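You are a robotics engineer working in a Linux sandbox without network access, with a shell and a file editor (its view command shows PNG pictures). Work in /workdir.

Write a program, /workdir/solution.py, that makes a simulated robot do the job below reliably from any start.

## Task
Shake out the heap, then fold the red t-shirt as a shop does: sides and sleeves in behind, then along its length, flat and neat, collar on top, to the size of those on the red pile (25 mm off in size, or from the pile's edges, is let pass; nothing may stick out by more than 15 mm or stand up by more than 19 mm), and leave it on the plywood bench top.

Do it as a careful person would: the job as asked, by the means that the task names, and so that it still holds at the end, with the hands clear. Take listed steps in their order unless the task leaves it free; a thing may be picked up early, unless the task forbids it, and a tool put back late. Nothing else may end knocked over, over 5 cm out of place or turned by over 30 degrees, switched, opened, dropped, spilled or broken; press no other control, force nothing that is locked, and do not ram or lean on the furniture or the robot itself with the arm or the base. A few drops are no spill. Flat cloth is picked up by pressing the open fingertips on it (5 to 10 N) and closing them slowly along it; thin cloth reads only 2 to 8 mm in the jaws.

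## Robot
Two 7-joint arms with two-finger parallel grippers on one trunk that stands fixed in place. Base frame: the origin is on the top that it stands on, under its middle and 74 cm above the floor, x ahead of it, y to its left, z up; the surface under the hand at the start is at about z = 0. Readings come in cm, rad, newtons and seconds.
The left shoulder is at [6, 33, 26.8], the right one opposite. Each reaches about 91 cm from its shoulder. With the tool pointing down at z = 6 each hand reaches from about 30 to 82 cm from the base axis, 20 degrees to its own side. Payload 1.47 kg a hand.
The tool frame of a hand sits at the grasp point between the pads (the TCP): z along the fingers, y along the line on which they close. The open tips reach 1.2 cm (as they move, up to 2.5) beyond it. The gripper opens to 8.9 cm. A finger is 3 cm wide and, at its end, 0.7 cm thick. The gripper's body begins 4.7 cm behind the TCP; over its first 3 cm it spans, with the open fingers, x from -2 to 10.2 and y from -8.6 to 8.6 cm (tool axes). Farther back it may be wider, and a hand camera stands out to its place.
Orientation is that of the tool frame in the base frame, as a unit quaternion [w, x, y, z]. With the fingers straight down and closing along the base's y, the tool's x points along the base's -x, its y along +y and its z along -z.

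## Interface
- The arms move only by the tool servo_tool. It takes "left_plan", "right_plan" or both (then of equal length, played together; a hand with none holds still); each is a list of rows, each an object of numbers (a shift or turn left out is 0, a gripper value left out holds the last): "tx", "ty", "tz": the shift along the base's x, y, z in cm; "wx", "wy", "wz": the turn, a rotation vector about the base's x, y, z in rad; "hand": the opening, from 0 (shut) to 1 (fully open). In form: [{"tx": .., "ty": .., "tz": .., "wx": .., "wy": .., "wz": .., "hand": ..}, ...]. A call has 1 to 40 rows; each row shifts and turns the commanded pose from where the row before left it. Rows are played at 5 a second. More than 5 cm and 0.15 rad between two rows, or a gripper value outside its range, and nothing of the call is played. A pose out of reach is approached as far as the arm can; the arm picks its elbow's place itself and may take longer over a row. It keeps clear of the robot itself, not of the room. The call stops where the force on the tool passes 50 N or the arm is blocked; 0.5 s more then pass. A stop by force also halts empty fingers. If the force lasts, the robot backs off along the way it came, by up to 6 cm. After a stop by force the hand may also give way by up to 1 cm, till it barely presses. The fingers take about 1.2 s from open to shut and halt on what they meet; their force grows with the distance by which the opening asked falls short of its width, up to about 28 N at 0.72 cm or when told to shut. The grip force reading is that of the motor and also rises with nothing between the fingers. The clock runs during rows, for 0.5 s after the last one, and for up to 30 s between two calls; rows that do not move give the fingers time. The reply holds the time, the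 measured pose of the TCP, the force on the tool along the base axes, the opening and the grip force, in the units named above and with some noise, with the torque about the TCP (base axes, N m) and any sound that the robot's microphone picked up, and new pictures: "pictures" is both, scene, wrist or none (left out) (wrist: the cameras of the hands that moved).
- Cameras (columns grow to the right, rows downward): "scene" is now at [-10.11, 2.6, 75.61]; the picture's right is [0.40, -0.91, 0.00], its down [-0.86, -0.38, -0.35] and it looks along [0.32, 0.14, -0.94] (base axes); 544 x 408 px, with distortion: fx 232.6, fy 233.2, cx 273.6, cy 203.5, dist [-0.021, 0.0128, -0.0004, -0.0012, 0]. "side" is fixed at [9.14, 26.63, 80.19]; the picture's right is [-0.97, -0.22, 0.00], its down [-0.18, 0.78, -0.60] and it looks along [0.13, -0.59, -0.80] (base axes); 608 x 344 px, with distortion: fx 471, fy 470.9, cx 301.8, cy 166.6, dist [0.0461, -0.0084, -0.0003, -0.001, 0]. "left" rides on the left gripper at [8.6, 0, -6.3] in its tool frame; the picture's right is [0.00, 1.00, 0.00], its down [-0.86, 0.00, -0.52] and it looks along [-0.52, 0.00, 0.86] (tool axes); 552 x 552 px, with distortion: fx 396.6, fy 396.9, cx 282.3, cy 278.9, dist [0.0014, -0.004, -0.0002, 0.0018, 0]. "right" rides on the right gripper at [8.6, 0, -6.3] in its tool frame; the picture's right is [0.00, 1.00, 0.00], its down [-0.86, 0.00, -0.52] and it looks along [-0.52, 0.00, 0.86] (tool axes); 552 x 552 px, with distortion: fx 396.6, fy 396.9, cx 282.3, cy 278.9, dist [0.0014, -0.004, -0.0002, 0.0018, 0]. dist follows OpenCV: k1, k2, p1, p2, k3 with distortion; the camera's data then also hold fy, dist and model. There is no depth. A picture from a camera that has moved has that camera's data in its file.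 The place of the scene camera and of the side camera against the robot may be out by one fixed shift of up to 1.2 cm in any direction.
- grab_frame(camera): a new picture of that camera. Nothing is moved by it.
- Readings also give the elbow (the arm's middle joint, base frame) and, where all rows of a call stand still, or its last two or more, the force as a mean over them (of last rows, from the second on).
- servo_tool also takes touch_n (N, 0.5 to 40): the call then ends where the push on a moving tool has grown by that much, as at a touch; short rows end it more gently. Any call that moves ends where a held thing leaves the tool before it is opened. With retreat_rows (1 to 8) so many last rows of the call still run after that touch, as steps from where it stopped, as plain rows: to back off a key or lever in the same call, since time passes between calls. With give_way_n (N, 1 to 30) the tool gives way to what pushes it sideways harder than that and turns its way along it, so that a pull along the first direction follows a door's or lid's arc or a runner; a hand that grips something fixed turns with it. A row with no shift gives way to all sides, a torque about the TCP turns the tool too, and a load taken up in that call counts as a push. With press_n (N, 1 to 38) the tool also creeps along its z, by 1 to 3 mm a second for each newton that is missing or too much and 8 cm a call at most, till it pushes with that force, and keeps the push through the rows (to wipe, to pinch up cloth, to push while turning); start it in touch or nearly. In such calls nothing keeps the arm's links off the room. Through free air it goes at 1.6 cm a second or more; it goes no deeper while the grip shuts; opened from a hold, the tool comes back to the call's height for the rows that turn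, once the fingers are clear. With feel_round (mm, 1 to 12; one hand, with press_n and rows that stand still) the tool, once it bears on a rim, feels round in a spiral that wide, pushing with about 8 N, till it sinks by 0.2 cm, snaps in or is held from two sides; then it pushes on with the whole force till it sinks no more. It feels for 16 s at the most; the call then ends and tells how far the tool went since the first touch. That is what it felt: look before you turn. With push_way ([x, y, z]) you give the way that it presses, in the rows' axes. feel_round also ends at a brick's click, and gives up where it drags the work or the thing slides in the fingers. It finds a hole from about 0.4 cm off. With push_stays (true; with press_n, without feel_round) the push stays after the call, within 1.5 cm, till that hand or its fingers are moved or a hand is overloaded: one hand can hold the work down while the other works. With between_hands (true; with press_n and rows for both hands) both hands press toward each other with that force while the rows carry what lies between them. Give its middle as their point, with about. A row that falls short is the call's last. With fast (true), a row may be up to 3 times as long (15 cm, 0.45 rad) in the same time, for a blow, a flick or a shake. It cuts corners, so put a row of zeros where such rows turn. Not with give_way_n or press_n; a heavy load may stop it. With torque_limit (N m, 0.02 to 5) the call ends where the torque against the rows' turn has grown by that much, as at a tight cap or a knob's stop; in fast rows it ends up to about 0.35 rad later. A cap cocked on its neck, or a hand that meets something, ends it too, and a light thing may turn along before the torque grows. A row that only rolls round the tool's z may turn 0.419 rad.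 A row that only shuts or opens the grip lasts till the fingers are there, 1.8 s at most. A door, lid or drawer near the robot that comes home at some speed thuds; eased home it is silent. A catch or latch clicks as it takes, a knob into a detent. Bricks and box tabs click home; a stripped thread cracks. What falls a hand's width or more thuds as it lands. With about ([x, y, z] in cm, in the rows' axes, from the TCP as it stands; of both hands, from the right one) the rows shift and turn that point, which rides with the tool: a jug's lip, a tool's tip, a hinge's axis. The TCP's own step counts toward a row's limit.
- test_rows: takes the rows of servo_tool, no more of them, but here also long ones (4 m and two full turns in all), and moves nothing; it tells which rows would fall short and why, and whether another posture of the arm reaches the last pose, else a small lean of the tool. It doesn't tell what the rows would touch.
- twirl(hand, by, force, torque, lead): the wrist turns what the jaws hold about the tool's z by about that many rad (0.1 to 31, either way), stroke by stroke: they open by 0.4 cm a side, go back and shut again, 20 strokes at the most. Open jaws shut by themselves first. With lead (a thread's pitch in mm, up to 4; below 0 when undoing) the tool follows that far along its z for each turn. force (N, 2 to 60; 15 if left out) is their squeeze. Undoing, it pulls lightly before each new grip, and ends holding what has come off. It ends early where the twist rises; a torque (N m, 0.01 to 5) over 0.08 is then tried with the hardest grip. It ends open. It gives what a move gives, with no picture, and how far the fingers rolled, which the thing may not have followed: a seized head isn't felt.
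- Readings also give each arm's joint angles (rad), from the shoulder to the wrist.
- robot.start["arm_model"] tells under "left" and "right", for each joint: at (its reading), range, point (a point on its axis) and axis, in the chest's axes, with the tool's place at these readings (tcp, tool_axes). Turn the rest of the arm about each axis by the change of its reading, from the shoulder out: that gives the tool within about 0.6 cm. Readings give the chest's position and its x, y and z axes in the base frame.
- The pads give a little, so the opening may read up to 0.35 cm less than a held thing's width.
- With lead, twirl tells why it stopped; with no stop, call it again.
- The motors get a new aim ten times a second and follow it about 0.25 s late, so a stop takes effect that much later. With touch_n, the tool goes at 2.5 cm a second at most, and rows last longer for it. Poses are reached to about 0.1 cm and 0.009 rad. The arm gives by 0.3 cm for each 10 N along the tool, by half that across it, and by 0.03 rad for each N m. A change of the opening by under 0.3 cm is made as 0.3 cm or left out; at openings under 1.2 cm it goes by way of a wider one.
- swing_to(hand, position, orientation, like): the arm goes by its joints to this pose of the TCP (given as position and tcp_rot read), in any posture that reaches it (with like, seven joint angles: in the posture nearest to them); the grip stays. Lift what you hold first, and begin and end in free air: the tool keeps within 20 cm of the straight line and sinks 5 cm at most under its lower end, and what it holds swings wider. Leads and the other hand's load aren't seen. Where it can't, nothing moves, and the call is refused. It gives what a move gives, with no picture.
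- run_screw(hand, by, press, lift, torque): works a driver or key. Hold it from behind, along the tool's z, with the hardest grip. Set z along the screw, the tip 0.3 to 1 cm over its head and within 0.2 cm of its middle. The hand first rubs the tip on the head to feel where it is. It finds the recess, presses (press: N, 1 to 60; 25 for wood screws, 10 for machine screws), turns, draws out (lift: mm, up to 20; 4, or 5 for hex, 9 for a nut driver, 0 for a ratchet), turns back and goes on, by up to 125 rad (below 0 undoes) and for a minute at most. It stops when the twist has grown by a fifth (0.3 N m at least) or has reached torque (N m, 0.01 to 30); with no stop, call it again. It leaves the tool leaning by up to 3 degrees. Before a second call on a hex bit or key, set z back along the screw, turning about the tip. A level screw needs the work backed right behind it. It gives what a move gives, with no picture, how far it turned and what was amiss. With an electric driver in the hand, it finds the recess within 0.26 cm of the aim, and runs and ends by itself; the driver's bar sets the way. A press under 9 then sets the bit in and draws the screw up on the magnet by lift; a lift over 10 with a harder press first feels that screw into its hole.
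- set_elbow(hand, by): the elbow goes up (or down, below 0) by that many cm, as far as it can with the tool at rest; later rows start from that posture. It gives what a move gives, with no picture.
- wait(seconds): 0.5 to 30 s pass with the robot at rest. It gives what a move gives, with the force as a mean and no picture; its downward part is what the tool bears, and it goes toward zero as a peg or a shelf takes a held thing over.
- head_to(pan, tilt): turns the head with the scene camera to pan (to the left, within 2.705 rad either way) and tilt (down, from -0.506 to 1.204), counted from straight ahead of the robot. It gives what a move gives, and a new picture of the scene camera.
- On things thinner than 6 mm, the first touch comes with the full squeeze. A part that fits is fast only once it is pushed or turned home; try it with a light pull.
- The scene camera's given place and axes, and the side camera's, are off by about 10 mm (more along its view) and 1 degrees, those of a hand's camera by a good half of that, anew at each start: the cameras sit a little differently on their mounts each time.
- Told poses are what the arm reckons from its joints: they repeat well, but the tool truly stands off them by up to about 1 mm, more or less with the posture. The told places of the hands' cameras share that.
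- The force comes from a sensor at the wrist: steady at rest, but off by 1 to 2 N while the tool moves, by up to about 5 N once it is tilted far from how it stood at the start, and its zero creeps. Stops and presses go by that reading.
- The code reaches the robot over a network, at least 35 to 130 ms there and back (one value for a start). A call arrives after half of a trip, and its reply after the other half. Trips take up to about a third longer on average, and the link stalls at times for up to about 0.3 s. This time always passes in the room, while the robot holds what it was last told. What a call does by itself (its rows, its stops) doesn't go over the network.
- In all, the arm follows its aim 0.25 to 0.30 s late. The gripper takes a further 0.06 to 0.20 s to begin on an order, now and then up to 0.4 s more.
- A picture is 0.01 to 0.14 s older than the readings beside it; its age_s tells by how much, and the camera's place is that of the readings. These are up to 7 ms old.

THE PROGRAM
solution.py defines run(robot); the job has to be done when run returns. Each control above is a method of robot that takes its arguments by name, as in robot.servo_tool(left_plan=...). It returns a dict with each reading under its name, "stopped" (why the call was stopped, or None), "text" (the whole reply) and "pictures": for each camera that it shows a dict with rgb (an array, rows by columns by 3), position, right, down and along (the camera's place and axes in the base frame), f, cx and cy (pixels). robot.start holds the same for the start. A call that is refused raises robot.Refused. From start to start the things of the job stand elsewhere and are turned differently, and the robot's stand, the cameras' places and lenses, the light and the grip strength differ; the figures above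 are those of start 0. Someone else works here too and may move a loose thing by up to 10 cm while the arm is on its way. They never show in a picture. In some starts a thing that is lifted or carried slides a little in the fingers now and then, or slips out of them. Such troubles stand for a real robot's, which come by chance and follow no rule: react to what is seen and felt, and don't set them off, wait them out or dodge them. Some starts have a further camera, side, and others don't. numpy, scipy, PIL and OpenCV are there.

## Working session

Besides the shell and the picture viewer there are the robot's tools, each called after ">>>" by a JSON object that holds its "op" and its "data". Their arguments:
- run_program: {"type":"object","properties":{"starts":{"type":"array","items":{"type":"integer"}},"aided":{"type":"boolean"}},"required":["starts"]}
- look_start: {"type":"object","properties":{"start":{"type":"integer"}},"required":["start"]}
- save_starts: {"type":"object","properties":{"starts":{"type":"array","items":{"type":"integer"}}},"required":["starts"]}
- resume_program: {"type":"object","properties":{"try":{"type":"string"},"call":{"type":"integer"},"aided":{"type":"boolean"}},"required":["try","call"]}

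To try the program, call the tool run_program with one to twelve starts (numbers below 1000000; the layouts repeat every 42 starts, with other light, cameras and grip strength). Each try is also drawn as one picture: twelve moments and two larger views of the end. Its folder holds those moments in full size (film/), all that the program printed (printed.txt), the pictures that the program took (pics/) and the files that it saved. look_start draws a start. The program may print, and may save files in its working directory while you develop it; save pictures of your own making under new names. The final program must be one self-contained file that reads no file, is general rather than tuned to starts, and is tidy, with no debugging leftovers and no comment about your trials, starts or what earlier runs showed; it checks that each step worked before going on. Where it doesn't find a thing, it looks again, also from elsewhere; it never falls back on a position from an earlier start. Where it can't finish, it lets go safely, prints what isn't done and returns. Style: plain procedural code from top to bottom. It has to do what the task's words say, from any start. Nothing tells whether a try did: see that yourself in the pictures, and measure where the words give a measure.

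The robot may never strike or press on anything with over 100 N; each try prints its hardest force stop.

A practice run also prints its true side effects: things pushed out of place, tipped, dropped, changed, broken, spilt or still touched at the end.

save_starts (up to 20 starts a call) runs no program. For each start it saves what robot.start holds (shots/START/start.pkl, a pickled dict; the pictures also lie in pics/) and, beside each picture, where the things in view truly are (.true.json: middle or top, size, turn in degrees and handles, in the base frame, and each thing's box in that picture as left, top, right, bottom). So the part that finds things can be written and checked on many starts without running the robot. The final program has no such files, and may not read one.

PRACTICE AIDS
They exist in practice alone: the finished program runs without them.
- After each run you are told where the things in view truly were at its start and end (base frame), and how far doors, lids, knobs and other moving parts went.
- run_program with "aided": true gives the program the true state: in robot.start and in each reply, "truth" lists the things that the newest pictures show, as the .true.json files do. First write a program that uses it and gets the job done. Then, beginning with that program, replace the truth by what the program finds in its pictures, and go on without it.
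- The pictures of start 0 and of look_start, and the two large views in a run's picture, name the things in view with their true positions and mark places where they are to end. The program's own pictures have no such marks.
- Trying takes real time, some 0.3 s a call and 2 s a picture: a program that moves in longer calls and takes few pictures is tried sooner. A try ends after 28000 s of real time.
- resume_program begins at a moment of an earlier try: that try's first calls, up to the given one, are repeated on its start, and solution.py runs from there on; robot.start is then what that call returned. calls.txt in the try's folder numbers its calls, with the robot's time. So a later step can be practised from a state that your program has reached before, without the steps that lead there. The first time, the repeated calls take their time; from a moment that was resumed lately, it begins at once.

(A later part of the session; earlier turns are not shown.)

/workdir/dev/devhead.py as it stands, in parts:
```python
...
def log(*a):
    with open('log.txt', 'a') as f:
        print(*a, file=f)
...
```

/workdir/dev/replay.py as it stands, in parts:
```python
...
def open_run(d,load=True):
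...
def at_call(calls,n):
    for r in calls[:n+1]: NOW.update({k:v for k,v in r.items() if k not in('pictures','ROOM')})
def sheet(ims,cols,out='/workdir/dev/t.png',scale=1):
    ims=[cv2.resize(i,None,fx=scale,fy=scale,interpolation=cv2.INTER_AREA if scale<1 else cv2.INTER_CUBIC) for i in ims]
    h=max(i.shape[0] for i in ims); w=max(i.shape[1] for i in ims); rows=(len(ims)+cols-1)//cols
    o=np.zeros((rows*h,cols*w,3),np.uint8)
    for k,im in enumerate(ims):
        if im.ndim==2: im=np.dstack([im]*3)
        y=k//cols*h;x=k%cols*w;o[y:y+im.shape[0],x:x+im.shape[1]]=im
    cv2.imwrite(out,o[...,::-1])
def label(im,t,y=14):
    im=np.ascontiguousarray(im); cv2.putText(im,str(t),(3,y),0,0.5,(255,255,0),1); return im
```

View /workdir/runs/016_start0/film.png

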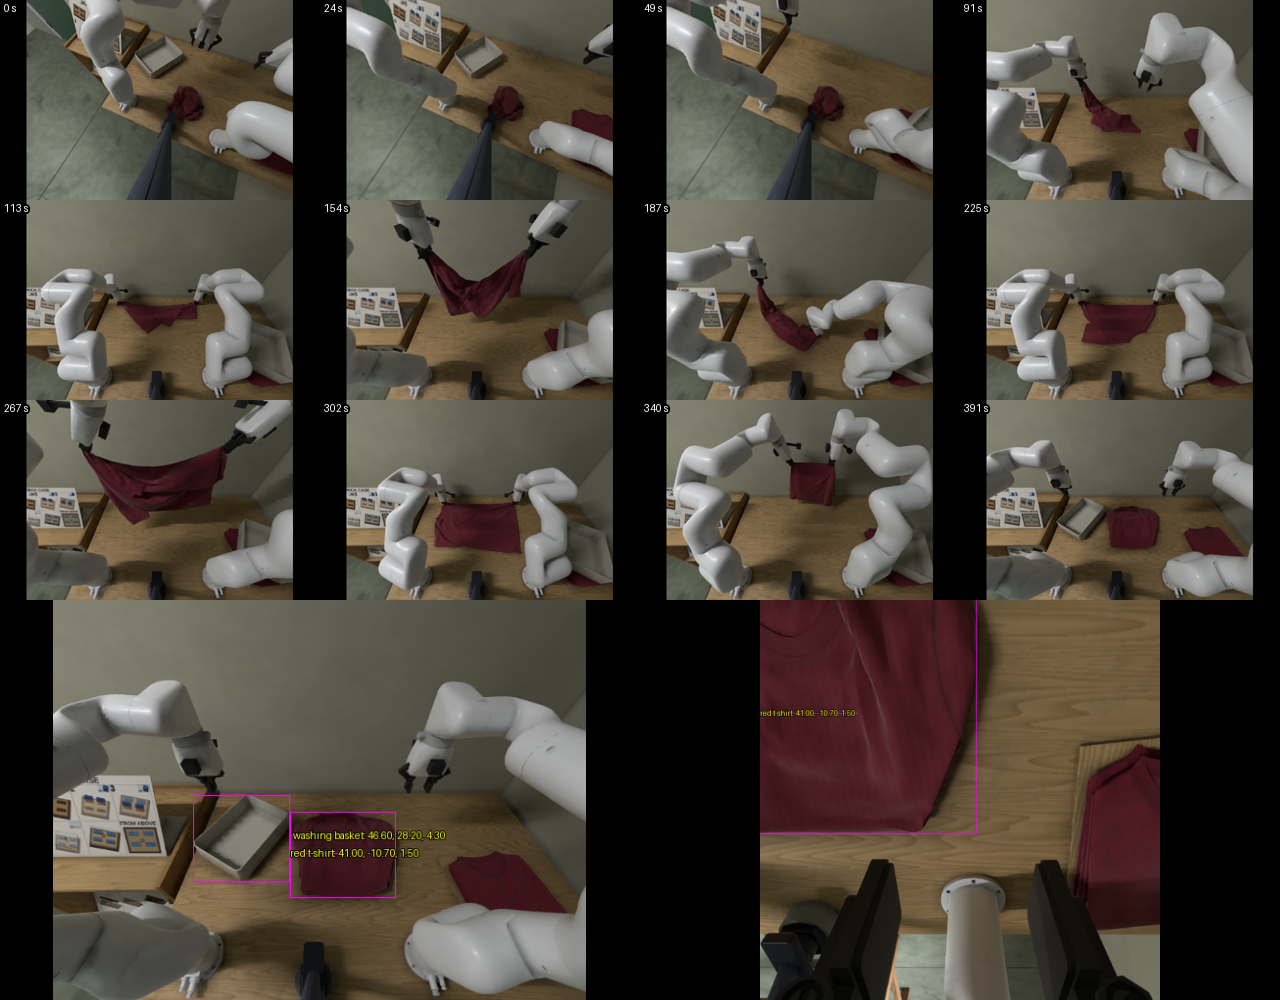

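```bash
cd /workdir; export OPENBLAS_NUM_THREADS=1; cat dev/tops.py; cat > dev/brief.py <<'E'
import sys,re
run=sys.argv[1]
for s in sys.argv[2].split():
    out=[]; t=''
    for l in open(f'/workdir/runs/{run}_start{s}/log.txt'):
        l=l.rstrip().replace("'",'')
        if l.startswith('#'):
            p=l.split(); t=p[0]
            if 'stopped' in l and 'as much as was asked' not in l: out.append(f'[{t} STOP {l.split("stopped")[1][:70]}]')
            if 'SOUND' in l: out.append(f'[{t} SOUND]')
            m=re.search(r'WARN (\{.*\})',l)
            if m and 'W' in sys.argv[3:]: out.append(f'[{t} {m.group(1)}]')
        elif l.startswith('  grip'): p=l.split(); out.append(f'{p[1][0]}{p[2]}:{float(p[3]):.0f}')
        elif l.startswith('  length ') and 'fold' not in l: out.append('L'+l.split()[1])
        elif l.startswith('  cuts'): out.append(f'{t}cut'+(re.match(r'\[\((\d+)',l[7:]) or [0,'-'])[1]+'\n    ')
        elif l.startswith('  shoulders'): out.append('SH'+str(min(map(float,re.findall(r'\(([\d.]+),',l)))))
        elif l.startswith(('  spread','  neck','  measured','MISHAP','  hem','{')): out.append(f'{t} '+l.strip()[:int(next((a for a in sys.argv[3:] if a.isdigit()),70))]+'\n    ')
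    print(f'== {s}:',' '.join(out))
E
python3 dev/brief.py 016 '0 1 2 5 6 11 15 17 19 21 23 39'
```

```text
"""python3 dev/tops.py RUN 'start:call,call ...' | start:@tagpart  -> top views"""
exec(open('/workdir/dev/replay.py').read())
def top(r,xr=(10,76),yr=None,step=0.2,z=0.5,cams=('left','right')):
    ps=[p for c,p in r['pictures'].items() if c in cams]
    c=r['T']['centre'][1] if r['T'] else np.mean([p['position'][1] for p in ps])
    yr=yr or (c+42,c-42)
    pts=grid(np.arange(xr[1],xr[0],-step),np.arange(yr[0],yr[1],-step),z)
    L=np.array([np.dstack([sample(p,p['rgb'][...,k].astype(np.float32),pts) for k in range(3)]) for p in ps])
    d=np.array([np.linalg.norm(pts-np.array(p['position']),axis=-1) for p in ps])+1e3*np.isnan(L[...,0])
    im=np.nan_to_num(np.take_along_axis(L,d.argmin(0)[None,...,None],0)[0]); im=np.ascontiguousarray((255*(im/255)**0.7).astype(np.uint8))
    if r['T']:
        for nm,q in zip(['H0','H1','S1','S0','N'],r['T']['own_corners']+[r['T']['neck']]):
            u=(int((yr[0]-q[1])/step),int((xr[1]-q[0])/step)); cv2.circle(im,u,2,(0,255,255),-1); cv2.putText(im,nm,(u[0]+3,u[1]),0,0.35,(0,255,255),1)
    return im
if __name__=='__main__':
    run_=sys.argv[1]; ims=[]
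    for a in sys.argv[2].split():
        s,w=a.split(':'); calls=open_run(f'{run_}_start{s}')
        ns=[r['n'] for r in calls if w[1:] in r['tag'] and ('left' in r['pictures'] or 'right' in r['pictures'])] if w[0]=='@' else [int(x) for x in w.split(',')]
        if w[0]=='@': ns=ns[int(os.environ.get('SKIP',0)):]
        for n in ns:
            r=calls[n]; at_call(calls,n)
            if os.environ.get('CAM'): ims+=[label(r['pictures'][c]['rgb'],f'{s} #{n} {c} {r["tag"]}') for c in os.environ['CAM'].split(',') if c in r['pictures']]
            else: ims.append(label(top(r,step=float(os.environ.get('STEP',0.2))),f'{s} #{n} {r["tag"]}'))
    sheet(ims,int(os.environ.get('COLS',4)),scale=float(os.environ.get('SC',1)))
== 0: #0 {stretch: 1.0, more: 1.0, pull: 2.0, shape: arc, inset: 3.2, opening: 
     lH0:3 rS1:2 L72.3 #38cut37
     rS1:17 lH0:2 L64.4 #51cut-
     rS1:2 lH0:3 L70.4 #64cut109
     SH0.7 L33.9 #71 hem [23.1 -4.j  22.8-12.1j  1.  +0.1j]
     rH0:11 L65.3 #78 spread (54.2-35.4j) 90.4 fits 0.95 0.95 0.49 hem [ 0.1 -0.1 -0.3 -0.5 
     #79 neck 0.0 true front False
     #84 spread (41.9-32.4j) 81.6 fits 0.9 0.99 0.57 hem [-0.6 -0.5 -0.5 -0.4 -
     #85 neck 3.6 true front True
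     #91 measured [68.5 30.9  1.2] turn 89.9 spreads [[-2.5, -1.3, 1.1, 1.5], [
     #96 measured [37.9 41.   2.7] turn -1.7 spreads [[-6.3, -3.6, 1.9, 2.2], [
    
== 1: #0 {stretch: 1.0, more: 2.5, pull: 2.0, shape: chord, inset: 3.2, opening
     lH0:9 rS1:2 L59.0 #40cut37
     rS1:7 lH1:2 L60.0 #54cut58
     rS0:21 lH1:2 L66.8 #67cut54
    
== 2: #0 {stretch: 1.0, more: 1.0, pull: 0.0, shape: arc, inset: 1.9, opening: 
     lS1:3 rH0:3 L60.1 #39cut41
     lS1:2 rH0:2 L76.4 #52cut-
     lS1:12 rH0:2 L68.3 #65cut55
     lS1:5 rH0:3 L62.1 #78 MISHAP the shoulders were not found
    
== 5: #0 {stretch: 1.0, more: 1.0, pull: 2.0, shape: arc, inset: 1.9, opening: 
     #26 MISHAP the fingers did not catch the shirt
     lS1:1 rH0:2 L66.0 #40cut38
     lS1:13 rH1:1 L63.5 #53cut52
     lS1:11 rH1:3 L58.9 #66cut42
     lS0:6 rH1:3 L60.1 #79 MISHAP the shoulders were not found
    
== 6: #0 {stretch: 1.0, more: 1.0, pull: 2.0, shape: chord, inset: 3.2, opening
     #25 MISHAP the fingers did not catch the shirt
     lS1:4 rH0:3 L62.0 #40cut73
     SH5.7 L33.4 #47 MISHAP the shirts end was not seen
     #49cut35
     lS1:4 rH0:2 L67.4 #64cut88
     SH4.3 L32.3 #71 hem [28.8-18.8j 30.4-12.2j  0.8 -0.6j]
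     rH1:1 L60.1 #78 spread (41.3-78.2j) 90.6 fits 0.79 0.0 0.2 hem []
     #78 MISHAP the shirt does not lie spread out
     #79cut49
    
== 11: #0 {stretch: 1.0, more: 1.0, pull: 0.0, shape: chord, inset: 1.9, opening
     lS1:4 rH0:2 L76.8 #37cut80
     SH2.0 [#41 STOP  in row 11 (right hand): the held thing left the tool; the commanded p] #41 MISHAP a move stopped in row 11 (right hand): the held thing left the 
     #43cut37
     rH1:4 lS0:1 L76.9 #56cut80
     SH2.7 L24.1 #63 hem [26.6+2.7j 26.5-5.6j  1. +0.j ]
     rH0:6 L60.8 #71 spread (35.2-36j) 79.3 fits 0.86 0.26 0.12 hem [0.6 0.3 1.2 2.1 3.1 4.
     #72 neck 0.0 true front False
     #79 spread (37.2-30j) 79.2 fits 0.69 0.8 0.51 hem [1.2 1.2 1.3 1.4 1.5 1.5
     #79 MISHAP the shirt does not lie spread out
    
== 15: #0 {stretch: 1.0, more: 1.0, pull: 2.0, shape: chord, inset: 1.9, opening
     lH0:2 rS1:2 L72.0 #38cut59
     rH1:4 lS0:2 L60.2 #51cut41
     lS0:10 rS1:10 L55.3 #65cut46
     lH0:2 rS1:2 L76.2 #78 MISHAP the shoulders were not found
    
== 17: #0 {stretch: 1.0, more: 2.5, pull: 0.0, shape: arc, inset: 1.9, opening: 
     lS1:3 rH0:2 L60.2 #37cut34
     lS1:7 rH1:10 L59.6 #50cut89
     SH8.8 #50 MISHAP the left arm has no room
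     #51cut88
     SH5.4 L24.4 #58 hem [16.8-5.7j 16.3+2.1j  1. -0.1j]
     lH0:6 L67.4 #65 MISHAP the left arm has no room
     #66cut79
     SH4.5 [#70 STOP  in row 4 (left hand): the held thing left the tool; the commanded pos] #70 MISHAP a move stopped in row 4 (left hand): the held thing left the to
     #72cut30
     lS0:3 rH1:4 L60.0 #85cut-
    
== 19: #0 {stretch: 1.0, more: 2.5, pull: 2.0, shape: chord, inset: 1.9, opening
     lH0:3 rS1:2 L73.4 #36cut66
     lH0:3 rS0:16 L66.5 #49cut46
     rS1:2 lH0:2 L76.5 #62cut54
    
== 21: #0 {stretch: 1.0, more: 2.5, pull: 2.0, shape: chord, inset: 3.2, opening
     lH0:2 rS1:2 L71.8 #40cut67
     lH0:2 rS1:7 L70.0 #53cut101
     SH1.1 L27.5 #60 hem [30.2+4.1j 35.2-2.2j  1. +0.3j]
     rH0:8 L55.6 #67 spread (47.3-39.4j) 85.3 fits 0.92 0.0 0.37 hem []
     #67 MISHAP the shirt does not lie spread out
     #68cut57
     lS0:15 rH1:5 L60.3 #82cut41
    
== 23: #0 {stretch: 1.0, more: 2.5, pull: 0.0, shape: chord, inset: 1.9, opening
     lH0:2 rS1:2 L59.7 #37cut40
     lS1:4 rH0:2 L69.0 #51cut40
     lH0:4 rS1:9 L63.6 #65cut45
    
== 39: #0 {stretch: 1.0, more: 1.0, pull: 2.0, shape: arc, inset: 3.2, opening: 
     lS0:3 rH1:2 L63.8 #37cut68
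     lS0:2 rH1:2 L71.1 #50cut49
     lS0:4 rH1:3 L62.3 #63cut56
     rS1:3 lH1:11 L57.9 #76 MISHAP the shoulders were not found
    
```

```bash
cd /workdir; export OPENBLAS_NUM_THREADS=1; COLS=6 STEP=0.3 python3 dev/tops.py 016 '0:38,51,64 1:40,54,67 2:39,52,65 5:40,53,66 6:40,64 11:37,56 15:38,51,65 17:37,50 19:36,49,62 21:40,53 23:37,51,65 39:37,50,63'
```

```text
(no output)
```

View /workdir/dev/t.png

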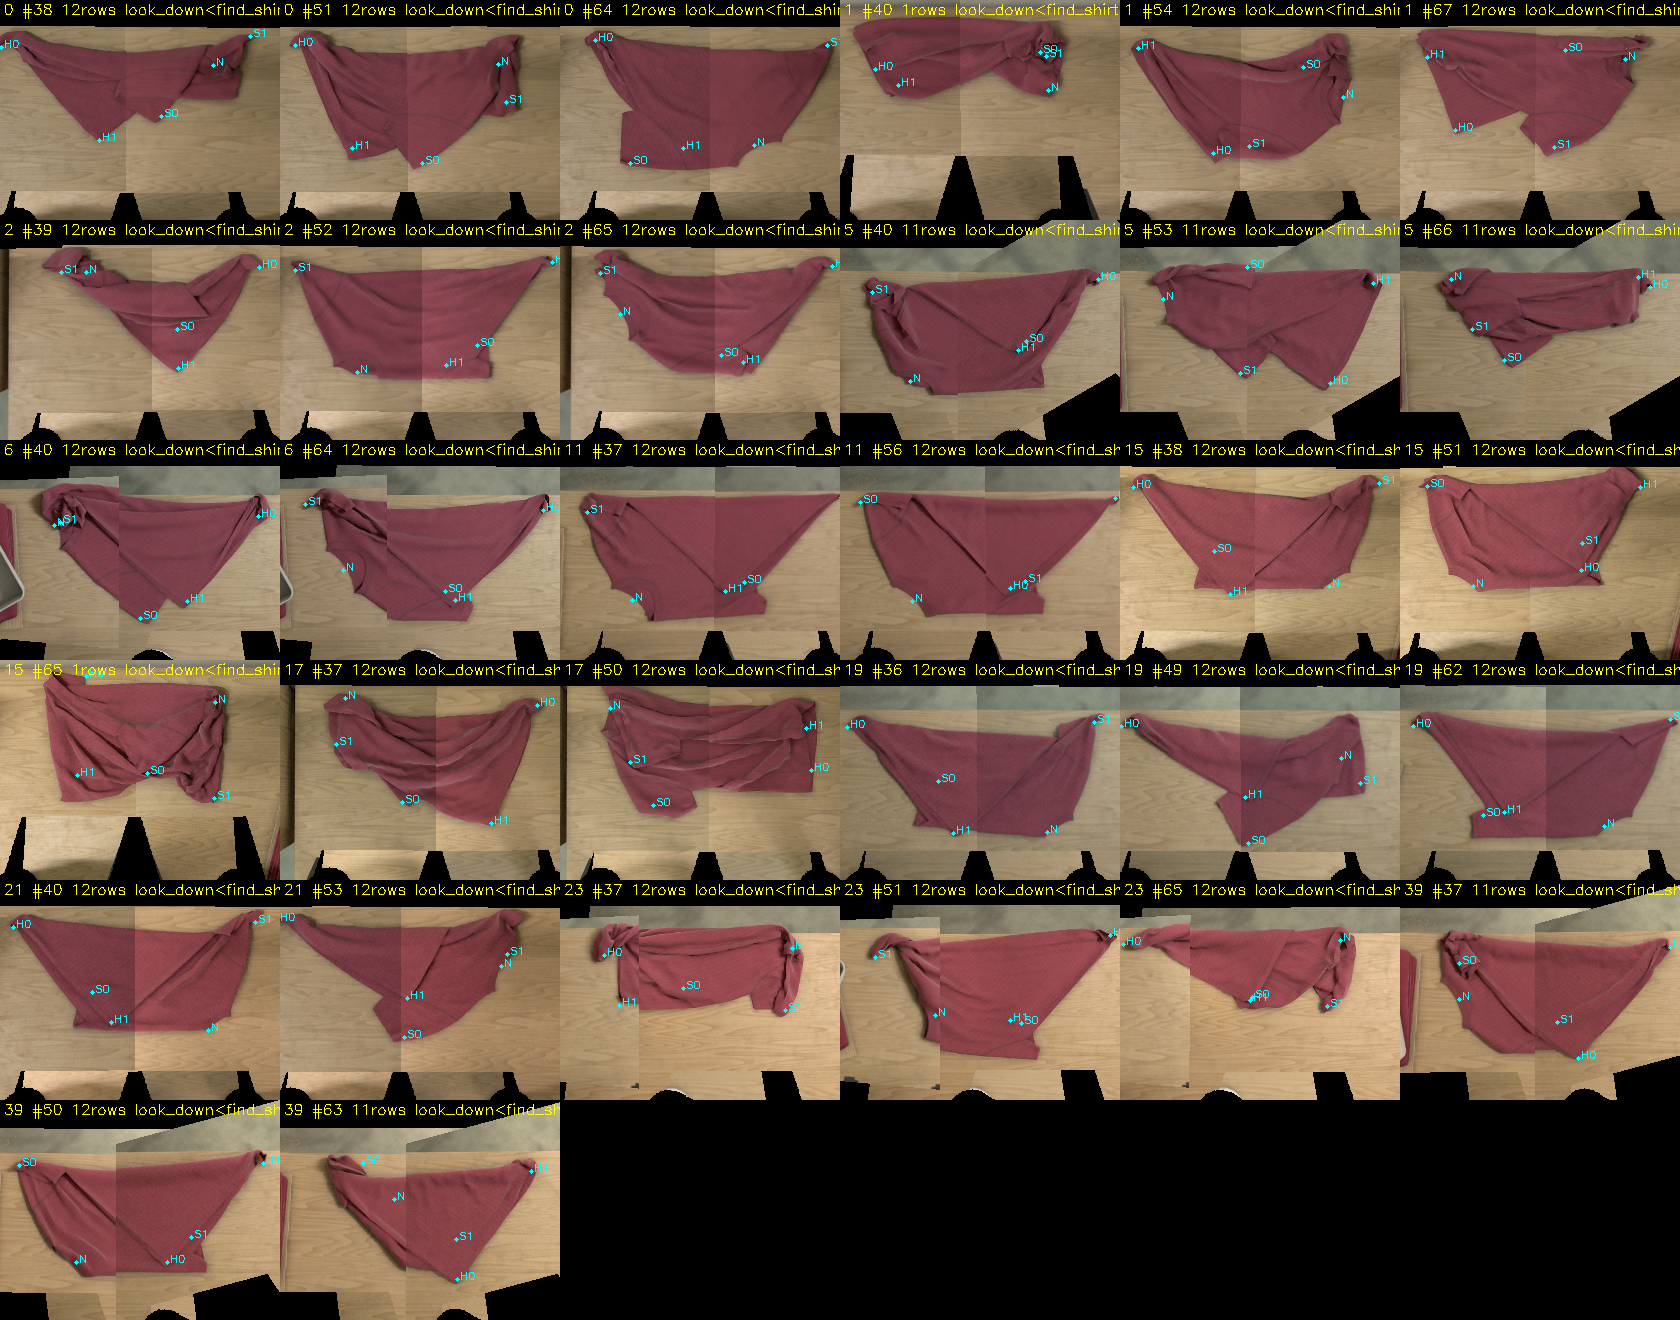

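```bash
cd /workdir; export OPENBLAS_NUM_THREADS=1; COLS=5 STEP=0.25 python3 dev/tops.py 016 '0:78,84,91,96 6:78 11:71,79 21:67 17:66'; cp dev/t.png dev/t_a.png; CAM=scene COLS=4 SC=0.75 python3 dev/tops.py 016 '0:69,70,76,82,88,89,94,95'
```

```text
(no output)
```

View /workdir/dev/t_a.png

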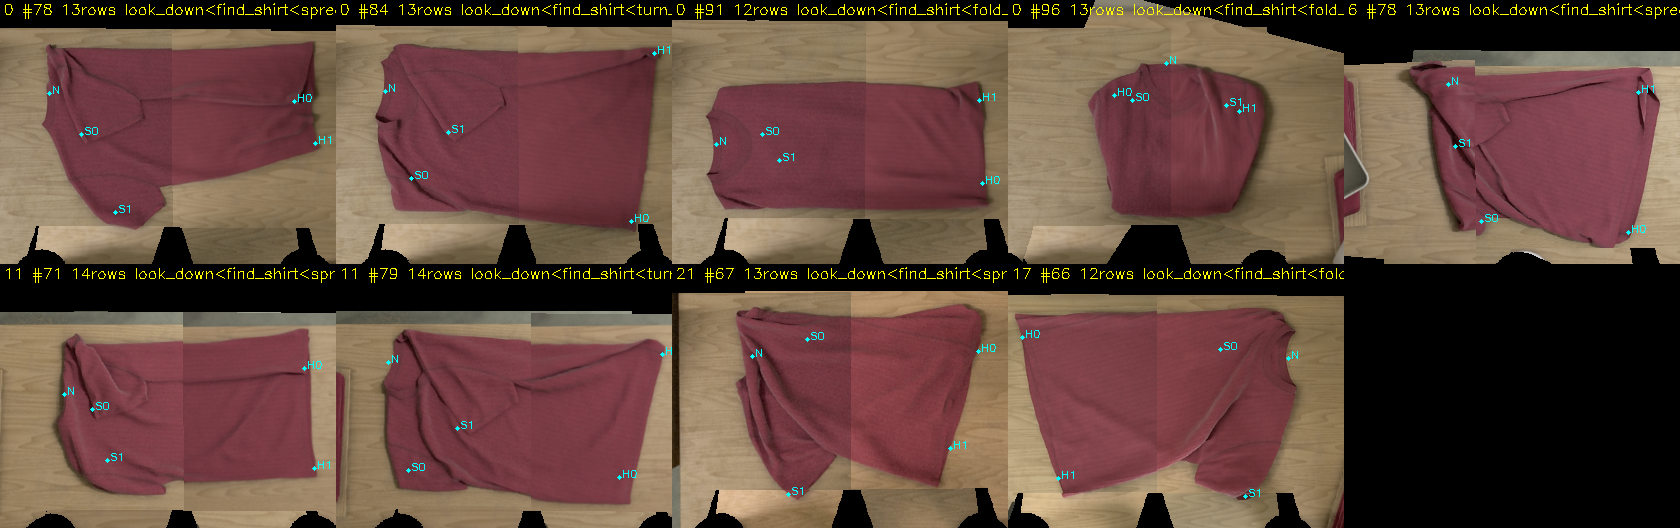

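View /workdir/dev/t.png

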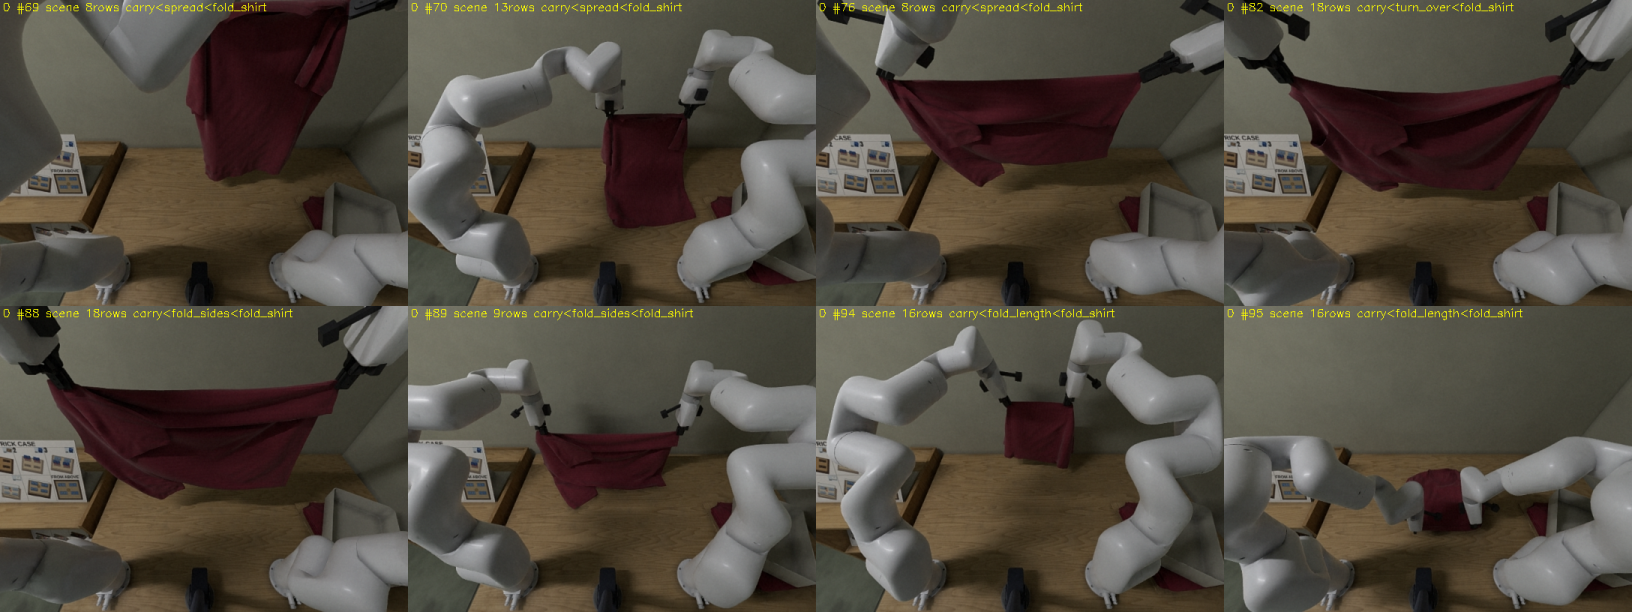

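```bash
cd /workdir; export OPENBLAS_NUM_THREADS=1; python3 - <<'E'
exec(open('/workdir/dev/replay.py').read())
calls=open_run('016_start0'); ims=[]
for n,c in ((97,'right'),(99,'right'),(94,'left'),(94,'right'),(95,'left')):
    at_call(calls,n); im=calls[n]['pictures'][c]['rgb']; ims.append(label((255*(im/255.)**0.65).astype(np.uint8),f'{n} {c}'))
im=calls[94]['pictures']['scene']['rgb'][90:240,200:350]; ims.append(cv2.resize((255*(im/255.)**0.6).astype(np.uint8),(552,552),interpolation=cv2.INTER_CUBIC))
sheet(ims,3,scale=0.9)
E
sed -n '/^def fold_near_side/,$p' dev/p_015/5_cloth.py | head -70
```

```text
def fold_near_side(robot, shirt, cut, edge):
    """Turn the open side and its sleeve over onto the back. Gives the directions in which the hands are to let go."""
    hem, collar, opening = ROOM["hem_hand"], ROOM["collar_hand"], DEV['var']['opening']
    along, inward = edge["along"], -1j * cut["side"] * edge["along"]
    places = (shirt["places"] - edge["origin"]) / along
    ups, outs = places.real, cut["side"] * places.imag
    tip = (outs + 0.45 * ups - 100 * (ups < 30)).argmax()
    lane = abs(ups - ups[tip] + 2.2) < 0.8
    grips = {hem: (on_shirt(cut, "lower", 1.9, 23.9 - opening / 2), inward),
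             collar: (shirt["places"][lane][outs[lane].argmax()] + (opening / 2 + 0.4) * inward, inward)}
    pinch(robot, grips, opening, give=True)
    drawn = -over(edge["origin"].real + 2.0 - ROOM["far"])
    starts = {hand: flat(tips(hand)) + drawn for hand in HANDS}
    flaps = {hand: ((edge["origin"] - flat(tips(hand))) / inward).real - ROOM["size"][1] - 0.5 for hand in HANDS}
    log('  flaps', flaps, 'sleeve', round(ups[tip], 1), round(outs[tip], 1))  # DEV
    keys = []
    for t, h in ((0, 0), (0.25, 0.5), (0.7, 0.75), (1.2, 0.7), (1.65, 0.45), (1.9, 0.2), (2, 0)):
        spread = 0.25j * t * DEV['var']['stretch']
        keys.append({hand: solid(starts[hand] + t * flaps[hand] * inward + spread * SIDE[hand], 1.5 + DEV['var']['arc'] * h * flaps[hand]) for hand in HANDS})
    move(robot, *lead([dict(key, rating=holding(-UP, 0.6, inward)) for key in keys], 4.9), pictures=DEV.get('pics', 'none'))
    return dict.fromkeys(HANDS, inward)


def fold_length(robot, shirt):
    """Take the strip by its shoulders, draw it into place and turn its upper part over onto the lower.

    Gives the middle of the folded shirt and the directions in which the hands are to let go.
    """
    strip, way, opening = rectangle(solid(shirt["places"])), ROOM["way"], 5.0
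    along, middle = flat(strip["axis"]) * np.sign(strip["axis"][1] * way), flat(strip["middle"])
    places = (shirt["places"] - middle) / along
    grips = {}
    for hand, side in ((ROOM["collar_hand"], way), (ROOM["hem_hand"], -way)):
        lane = side * (strip["width"] / 2 - DEV['var']['inset'])
        top = places.real[abs(places.imag - lane) < 0.7].max()
        grips[hand] = middle + along * (top - opening / 2 - 0.3 + 1j * lane), -along
    pinch(robot, grips, opening, give=True)
    held = np.mean([flat(tips(hand)) for hand in HANDS])
    arm = ROOM["size"][0] + 0.3 - (strip["length"] / 2 - ((held - middle) / along).real)
    drag = max(1.5, way * (ROOM["last_fold"] - held.imag) + arm)
    reach = min(arm, (way * ROOM["free"]).max() - way * held.imag - drag + arm - 2.0)
    rise = np.sqrt(arm ** 2 - reach ** 2)
    peak = max(DEV['var']['peak'], rise)
    log('  strip', round(strip['length'], 1), round(strip['width'], 1), 'arm', round(arm, 1), 'drag', round(drag, 1), 'rise', round(rise, 1))  # DEV
    steps = [(min(arm - drag + 2, reach), 1 + 0.5 * rise), (reach, 1 + rise), (reach, 1 + rise), (0.8 * reach, max(rise, min(peak, 11.0))), (0.3 * reach, max(peak, 8.0)),
             (-0.3 * arm, peak), (-0.7 * arm, 0.7 * peak), (-0.93 * arm, 0.3 * peak), (-arm, 0.0)]
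    keys = [{hand: solid(flat(tips(hand)) + (drag - arm + t) * along, 2.0 + h) for hand in HANDS} for t, h in steps]
    move(robot, *lead([dict(key, rating=holding(-UP, 0.4, along)) for key in keys], 5.5), pictures=DEV.get('pics', 'none'))
    return held + (drag - arm - ROOM["size"][0] / 2) * along, dict.fromkeys(HANDS, -along)
```

View /workdir/dev/t.png

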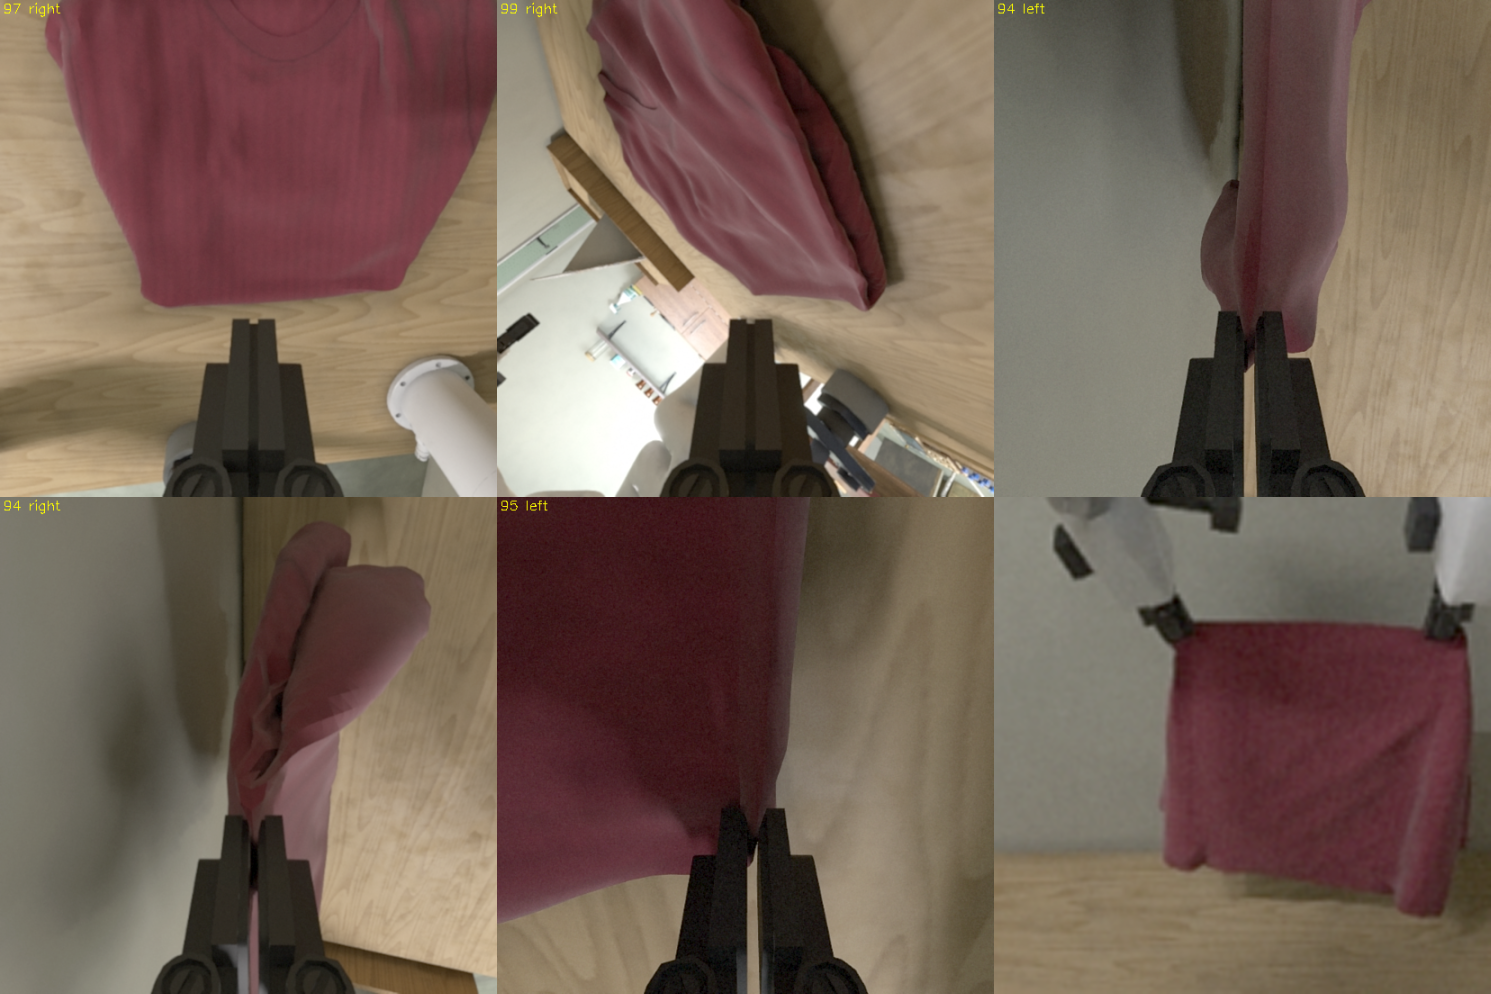

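```bash
cd /workdir; export OPENBLAS_NUM_THREADS=1; python3 - <<'E'
import json,glob,numpy as np
def rect(t):
    c=np.array(t['centre'][:2]); a=np.radians(t['yaw']); u=np.array([np.cos(a),np.sin(a)]); v=np.array([-u[1],u[0]])
    return np.array([c+i*t['size'][0]/2*u+j*t['size'][1]/2*v for i in(-1,1) for j in(-1,1)])
rows=[]
for i in range(42):
    th={}
    for f in glob.glob(f'shots/{i}/pics/*.true.json'):
        for t in json.load(open(f))['things']: th[t['name']]=t
    b=th['plywood bench top']['top']
    B=next((rect(t) for k,t in th.items() if k.startswith('washing')),None); P=next((rect(t) for k,t in th.items() if k.startswith('shirt board')),None)
    if P is None: P=next((rect(t) for k,t in th.items() if k.startswith('folded')),None)
    f=lambda R: '?' if R is None else f'x{R[:,0].min():.0f}..{R[:,0].max():.0f} y{R[:,1].min():.0f}..{R[:,1].max():.0f}'
    gap='' if B is None or P is None else round(max(B[:,1].min()-P[:,1].max(),P[:,1].min()-B[:,1].max()))
    rows.append(f'{i}:{"AB"[b[0]<25]}{b[1]:.0f} B {f(B)} P {f(P)} gap {gap}')
for k in range(21): print(f'{rows[k]:62s}',rows[k+21])
E
for a in "11 39 41" "17 68 70" "6 45 47"; do set -- $a; awk "/^#$2 /{p=1} /^#$(($3+1)) /{p=0} p" runs/016_start$1/log.txt | grep -v yawed | cut -c1-150 | sed "s/'//g"; done; grep -A2 -E '^#(93|87) ' runs/016_start0/log.txt | cut -c1-100; sed -n '/^def laying/,/^$/p;/^def lay_forward/,/^$/p' dev/p_015/5_cloth.py
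```

```text
0:A-22 B x28..65 y10..44 P ? gap                               21:A-27 B x32..65 y2..30 P x-2..36 y-83..-51 gap 53
1:A-27 B x19..50 y15..40 P x3..42 y-86..-53 gap 68             22:A-27 B x18..53 y1..31 P x-3..34 y-80..-50 gap 51
2:A-27 B x18..49 y3..28 P x-3..37 y-85..-51 gap 54             23:B-18 B x9..46 y-80..-47 P x14..58 y2..41 gap 49
3:A-27 B x21..54 y13..39 P x4..42 y-85..-54 gap 66             24:A-27 B x13..49 y3..34 P x2..41 y-86..-53 gap 57
4:A-27 B x25..61 y-1..31 P x-2..35 y-80..-50 gap 49            25:B2 B x15..46 y-66..-41 P ? gap 
5:B-8 B x9..45 y-72..-40 P ? gap                               26:A-27 B x23..59 y5..36 P x2..45 y-85..-47 gap 52
6:B-8 B x10..47 y-75..-40 P x17..56 y6..38 gap 46              27:A-17 B x17..49 y15..40 P ? gap 
7:A-27 B x25..58 y2..29 P x0..44 y-86..-47 gap 49              28:A-27 B x12..46 y9..36 P x2..44 y-84..-47 gap 56
8:A-27 B x18..54 y2..33 P x4..45 y-86..-51 gap 53              29:A-27 B x27..58 y11..35 P x-0..40 y-83..-49 gap 59
9:A-27 B x33..63 y14..38 P x-0..39 y-80..-47 gap 62            30:A-27 B x31..64 y12..39 P x4..47 y-86..-47 gap 60
10:A-27 B x23..59 y5..37 P x-3..39 y-86..-50 gap 56            31:A-27 B x22..53 y17..41 P ? gap 
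11:B22 B x13..47 y-35..-6 P x12..51 y46..77 gap 52             32:A-27 B x17..48 y7..31 P x5..44 y-85..-54 gap 61
12:A-22 B x14..45 y19..42 P ? gap                              33:A-27 B x26..63 y-1..33 P x-3..39 y-85..-50 gap 49
13:A-27 B x14..49 y4..35 P x4..44 y-83..-48 gap 53             34:A-27 B ? P x-2..39 y-80..-45 gap 
14:A-27 B x27..64 y2..36 P x5..45 y-86..-51 gap 53             35:A-27 B x23..57 y11..39 P x1..44 y-86..-48 gap 59
15:A-27 B x29..61 y4..30 P x-2..41 y-78..-40 gap 45            36:A-27 B x31..62 y14..39 P x6..44 y-82..-50 gap 64
16:B-8 B x12..44 y-69..-43 P x18..57 y19..50 gap 62            37:B2 B x12..46 y-65..-36 P ? gap 
17:A-27 B x20..52 y7..31 P x-9..36 y-80..-40 gap 47            38:A-22 B x15..51 y10..40 P x5..47 y-79..-43 gap 53
18:A-27 B x26..61 y10..40 P x-2..35 y-84..-54 gap 64           39:B-8 B x9..43 y-74..-46 P x16..55 y16..47 gap 62
19:B22 B x12..48 y-44..-13 P x9..53 y43..82 gap 55             40:A-22 B x21..54 y15..43 P x-4..39 y-79..-41 gap 56
20:A-22 B x17..53 y11..43 P ? gap                              41:A-22 B x28..63 y12..41 P ? gap 
#39 [ 1273 cpu 6.2] 130.1 4rows pinch<spread<fold_shirt   
    l [40.23, 32.59, 2.95] F [-1.23, -0.63, 6.66] w 0.34/27.3 q [0.2, 0.1, -0.1, 2.6, -0.3, 0.6, -0.7] el [14, 32, 55] off 0 tilt 13
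    r [24.05, 13.5, 2.9] F [0.84, -0.89, 6.65] w 0.42/3.0 q [0.6, 0.5, 0.6, 2.1, -0.5, 0.7, 1.3] el [19, -20, 50] off 7 tilt 0
#40 [ 1416 cpu 6.3] 137.2 2rows pinch<spread<fold_shirt   
    r [24.13, 13.59, 3.03] F [0.59, 0.08, 0.86] w 0.11/4.4 q [0.6, 0.5, 0.6, 2.1, -0.5, 0.7, 1.3] el [19, -20, 50] off 7 tilt 0
#41 [ 1490 cpu 6.6] 140.5 12rows draw_taut<spread<fold_shirt stopped in row 11 (right hand): the held thing left the tool; the commanded pose is now t
    l [39.12, 2.27, 62.48] F [0.0, 0.3, -1.2] w 0.3/26.9 q [0.3, -0.3, 0.5, 1.4, -0.2, 1.4, 0.5] el [1, 32, 56] off 5 tilt 39
    r [36.68, -20.61, 62.29] F [0.5, 0.3, 0.0] w 0.0/0.0 q [0.3, -0.3, 0.4, 1.3, -0.6, 2.0, 0.7] el [1, -32, 56] off 4 tilt 39
MISHAP a move stopped in row 11 (right hand): the held thing left the tool
#68 [ 2768 cpu 12.5] 238.6 4rows pinch<spread<fold_shirt  WARN {r walls: 0.7} 
    l [37.66, -31.58, 3.08] F [1.33, -0.23, 6.39] w 0.52/5.8 q [0.7, 1.0, 0.6, 1.3, -0.3, 0.7, -0.7] el [25, 14, 38] off 8 tilt 20
    r [62.1, -28.08, 2.88] F [-2.84, -0.1, 6.56] w 0.64/12.9 q [-0.0, 0.6, 0.1, 1.8, 0.3, 0.8, 1.1] el [27, -34, 48] off 1 tilt 13
#69 [ 2841 cpu 12.8] 242.4 12rows draw_taut<spread<fold_shirt   
    l [38.16, -2.56, 73.94] F [0.0, -4.6, -0.7] w 0.52/5.6 q [0.6, -0.4, 0.4, 1.6, -0.8, 0.9, 0.9] el [0, 35, 56] off 5 tilt 78
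    r [39.14, -26.04, 75.24] F [1.5, 2.3, -1.9] w 0.52/22.1 q [0.2, -0.3, 0.4, 1.0, -0.7, 1.8, 2.3] el [3, -32, 56] off 3 tilt 52
#70 [ 2865 cpu 12.9] 243.7 20rows draw_taut<spread<fold_shirt stopped in row 4 (left hand): the held thing left the tool; the commanded pose is now th
    l [38.39, -0.78, 73.8] F [0.3, -0.5, -0.3] w 0.0/18.1 q [0.6, -0.4, 0.3, 1.6, -0.8, 0.8, 0.9] el [-1, 36, 55] off 5 tilt 78
    r [39.27, -27.9, 75.08] F [0.8, -2.0, -2.0] w 0.52/22.0 q [0.2, -0.3, 0.3, 1.1, -0.7, 1.8, 2.3] el [2, -32, 56] off 4 tilt 52
MISHAP a move stopped in row 4 (left hand): the held thing left the tool
#45 [ 1495 cpu 7.4] 139.8 8rows carry<spread<fold_shirt   
    l [38.92, -12.44, 74.41] F [0.1, -2.0, -0.5] w 0.27/21.0 q [0.4, -0.2, 0.6, 1.4, -0.7, 0.7, 0.8] el [4, 31, 56] off 3 tilt 78
    r [40.49, -42.81, 75.03] F [0.4, 1.6, -0.8] w 0.33/20.7 q [-0.4, -0.2, 0.6, 1.1, -1.1, 1.9, -0.0] el [6, -29, 56] off 3 tilt 65
    T [[45.8, -45.5, 14.9], [40.6, -14.6, 18.5], [48.6, -18.2, 63.6], [38.8, -48.0, 61.4]] neck [37.0, -25.5, 71.1] open 0.11 top 74.9 box  
#46 [ 1581 cpu 7.5] 144.1 14rows carry<spread<fold_shirt   
    l [53.3, -12.7, 39.19] F [0.4, -1.0, -0.1] w 0.27/21.2 q [0.4, 0.4, 0.6, 1.4, -0.8, 1.2, 1.2] el [17, 24, 53] off 4 tilt 39
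    r [54.92, -45.25, 39.46] F [0.0, 1.2, -0.4] w 0.33/20.9 q [-0.2, 0.1, -0.0, 1.4, -0.0, 1.6, -0.2] el [15, -35, 55] off 0 tilt 0
    T [[28.1, -43.9, 0.3], [38.9, -13.3, 1.3], [61.5, -13.7, 25.6], [52.9, -46.3, 22.6]] neck [49.9, -24.9, 32.8] open 0.27 top 38.4 box  
#47 [ 1646 cpu 7.6] 148.4 11rows look_at<take_trailing<spread   
    r [28.89, -26.28, 31.75] F [0.2, 0.1, 0.1] w 3.51/0.0 q [-0.0, -0.4, -0.1, 2.3, 0.4, 1.9, -2.5] el [-2, -33, 56] off 2 tilt 39
    T [[31.0, -46.0, 0.2], [38.6, -13.2, 1.3], [60.4, -15.3, 23.7], [50.6, -37.3, 1.5]] neck [53.6, -10.0, 22.3] open 0.25 top 37.9 box  
MISHAP the shirts end was not seen
#87 [ 3839 cpu 16.7] 313.0 4rows pinch<lift_by_fold<fold_sides   
    l [37.4, 31.01, 2.96] F [1.05, -0.58, 6.11] w 0.36/28.1 q [0.4, -0.0, -0.4, 2.7, 0.4, 0.5, 0.9] 
    r [28.29, -29.23, 3.03] F [-0.02, 0.12, 5.81] w 0.36/28.0 q [0.7, -0.2, -0.4, 2.9, -0.6, 0.7, -0
--
#93 [ 3979 cpu 17.5] 335.5 4rows pinch<fold_length<fold_shirt   
    l [26.53, -0.14, 3.1] F [-0.4, 0.92, 6.16] w 0.31/27.8 q [0.8, 0.2, 0.1, 2.4, 0.3, 0.7, 0.7] el 
    r [51.13, 0.11, 3.1] F [-0.15, -0.14, 6.18] w 0.24/27.9 q [0.5, 0.7, 0.1, 1.6, 0.1, 1.0, 0.5] el
```

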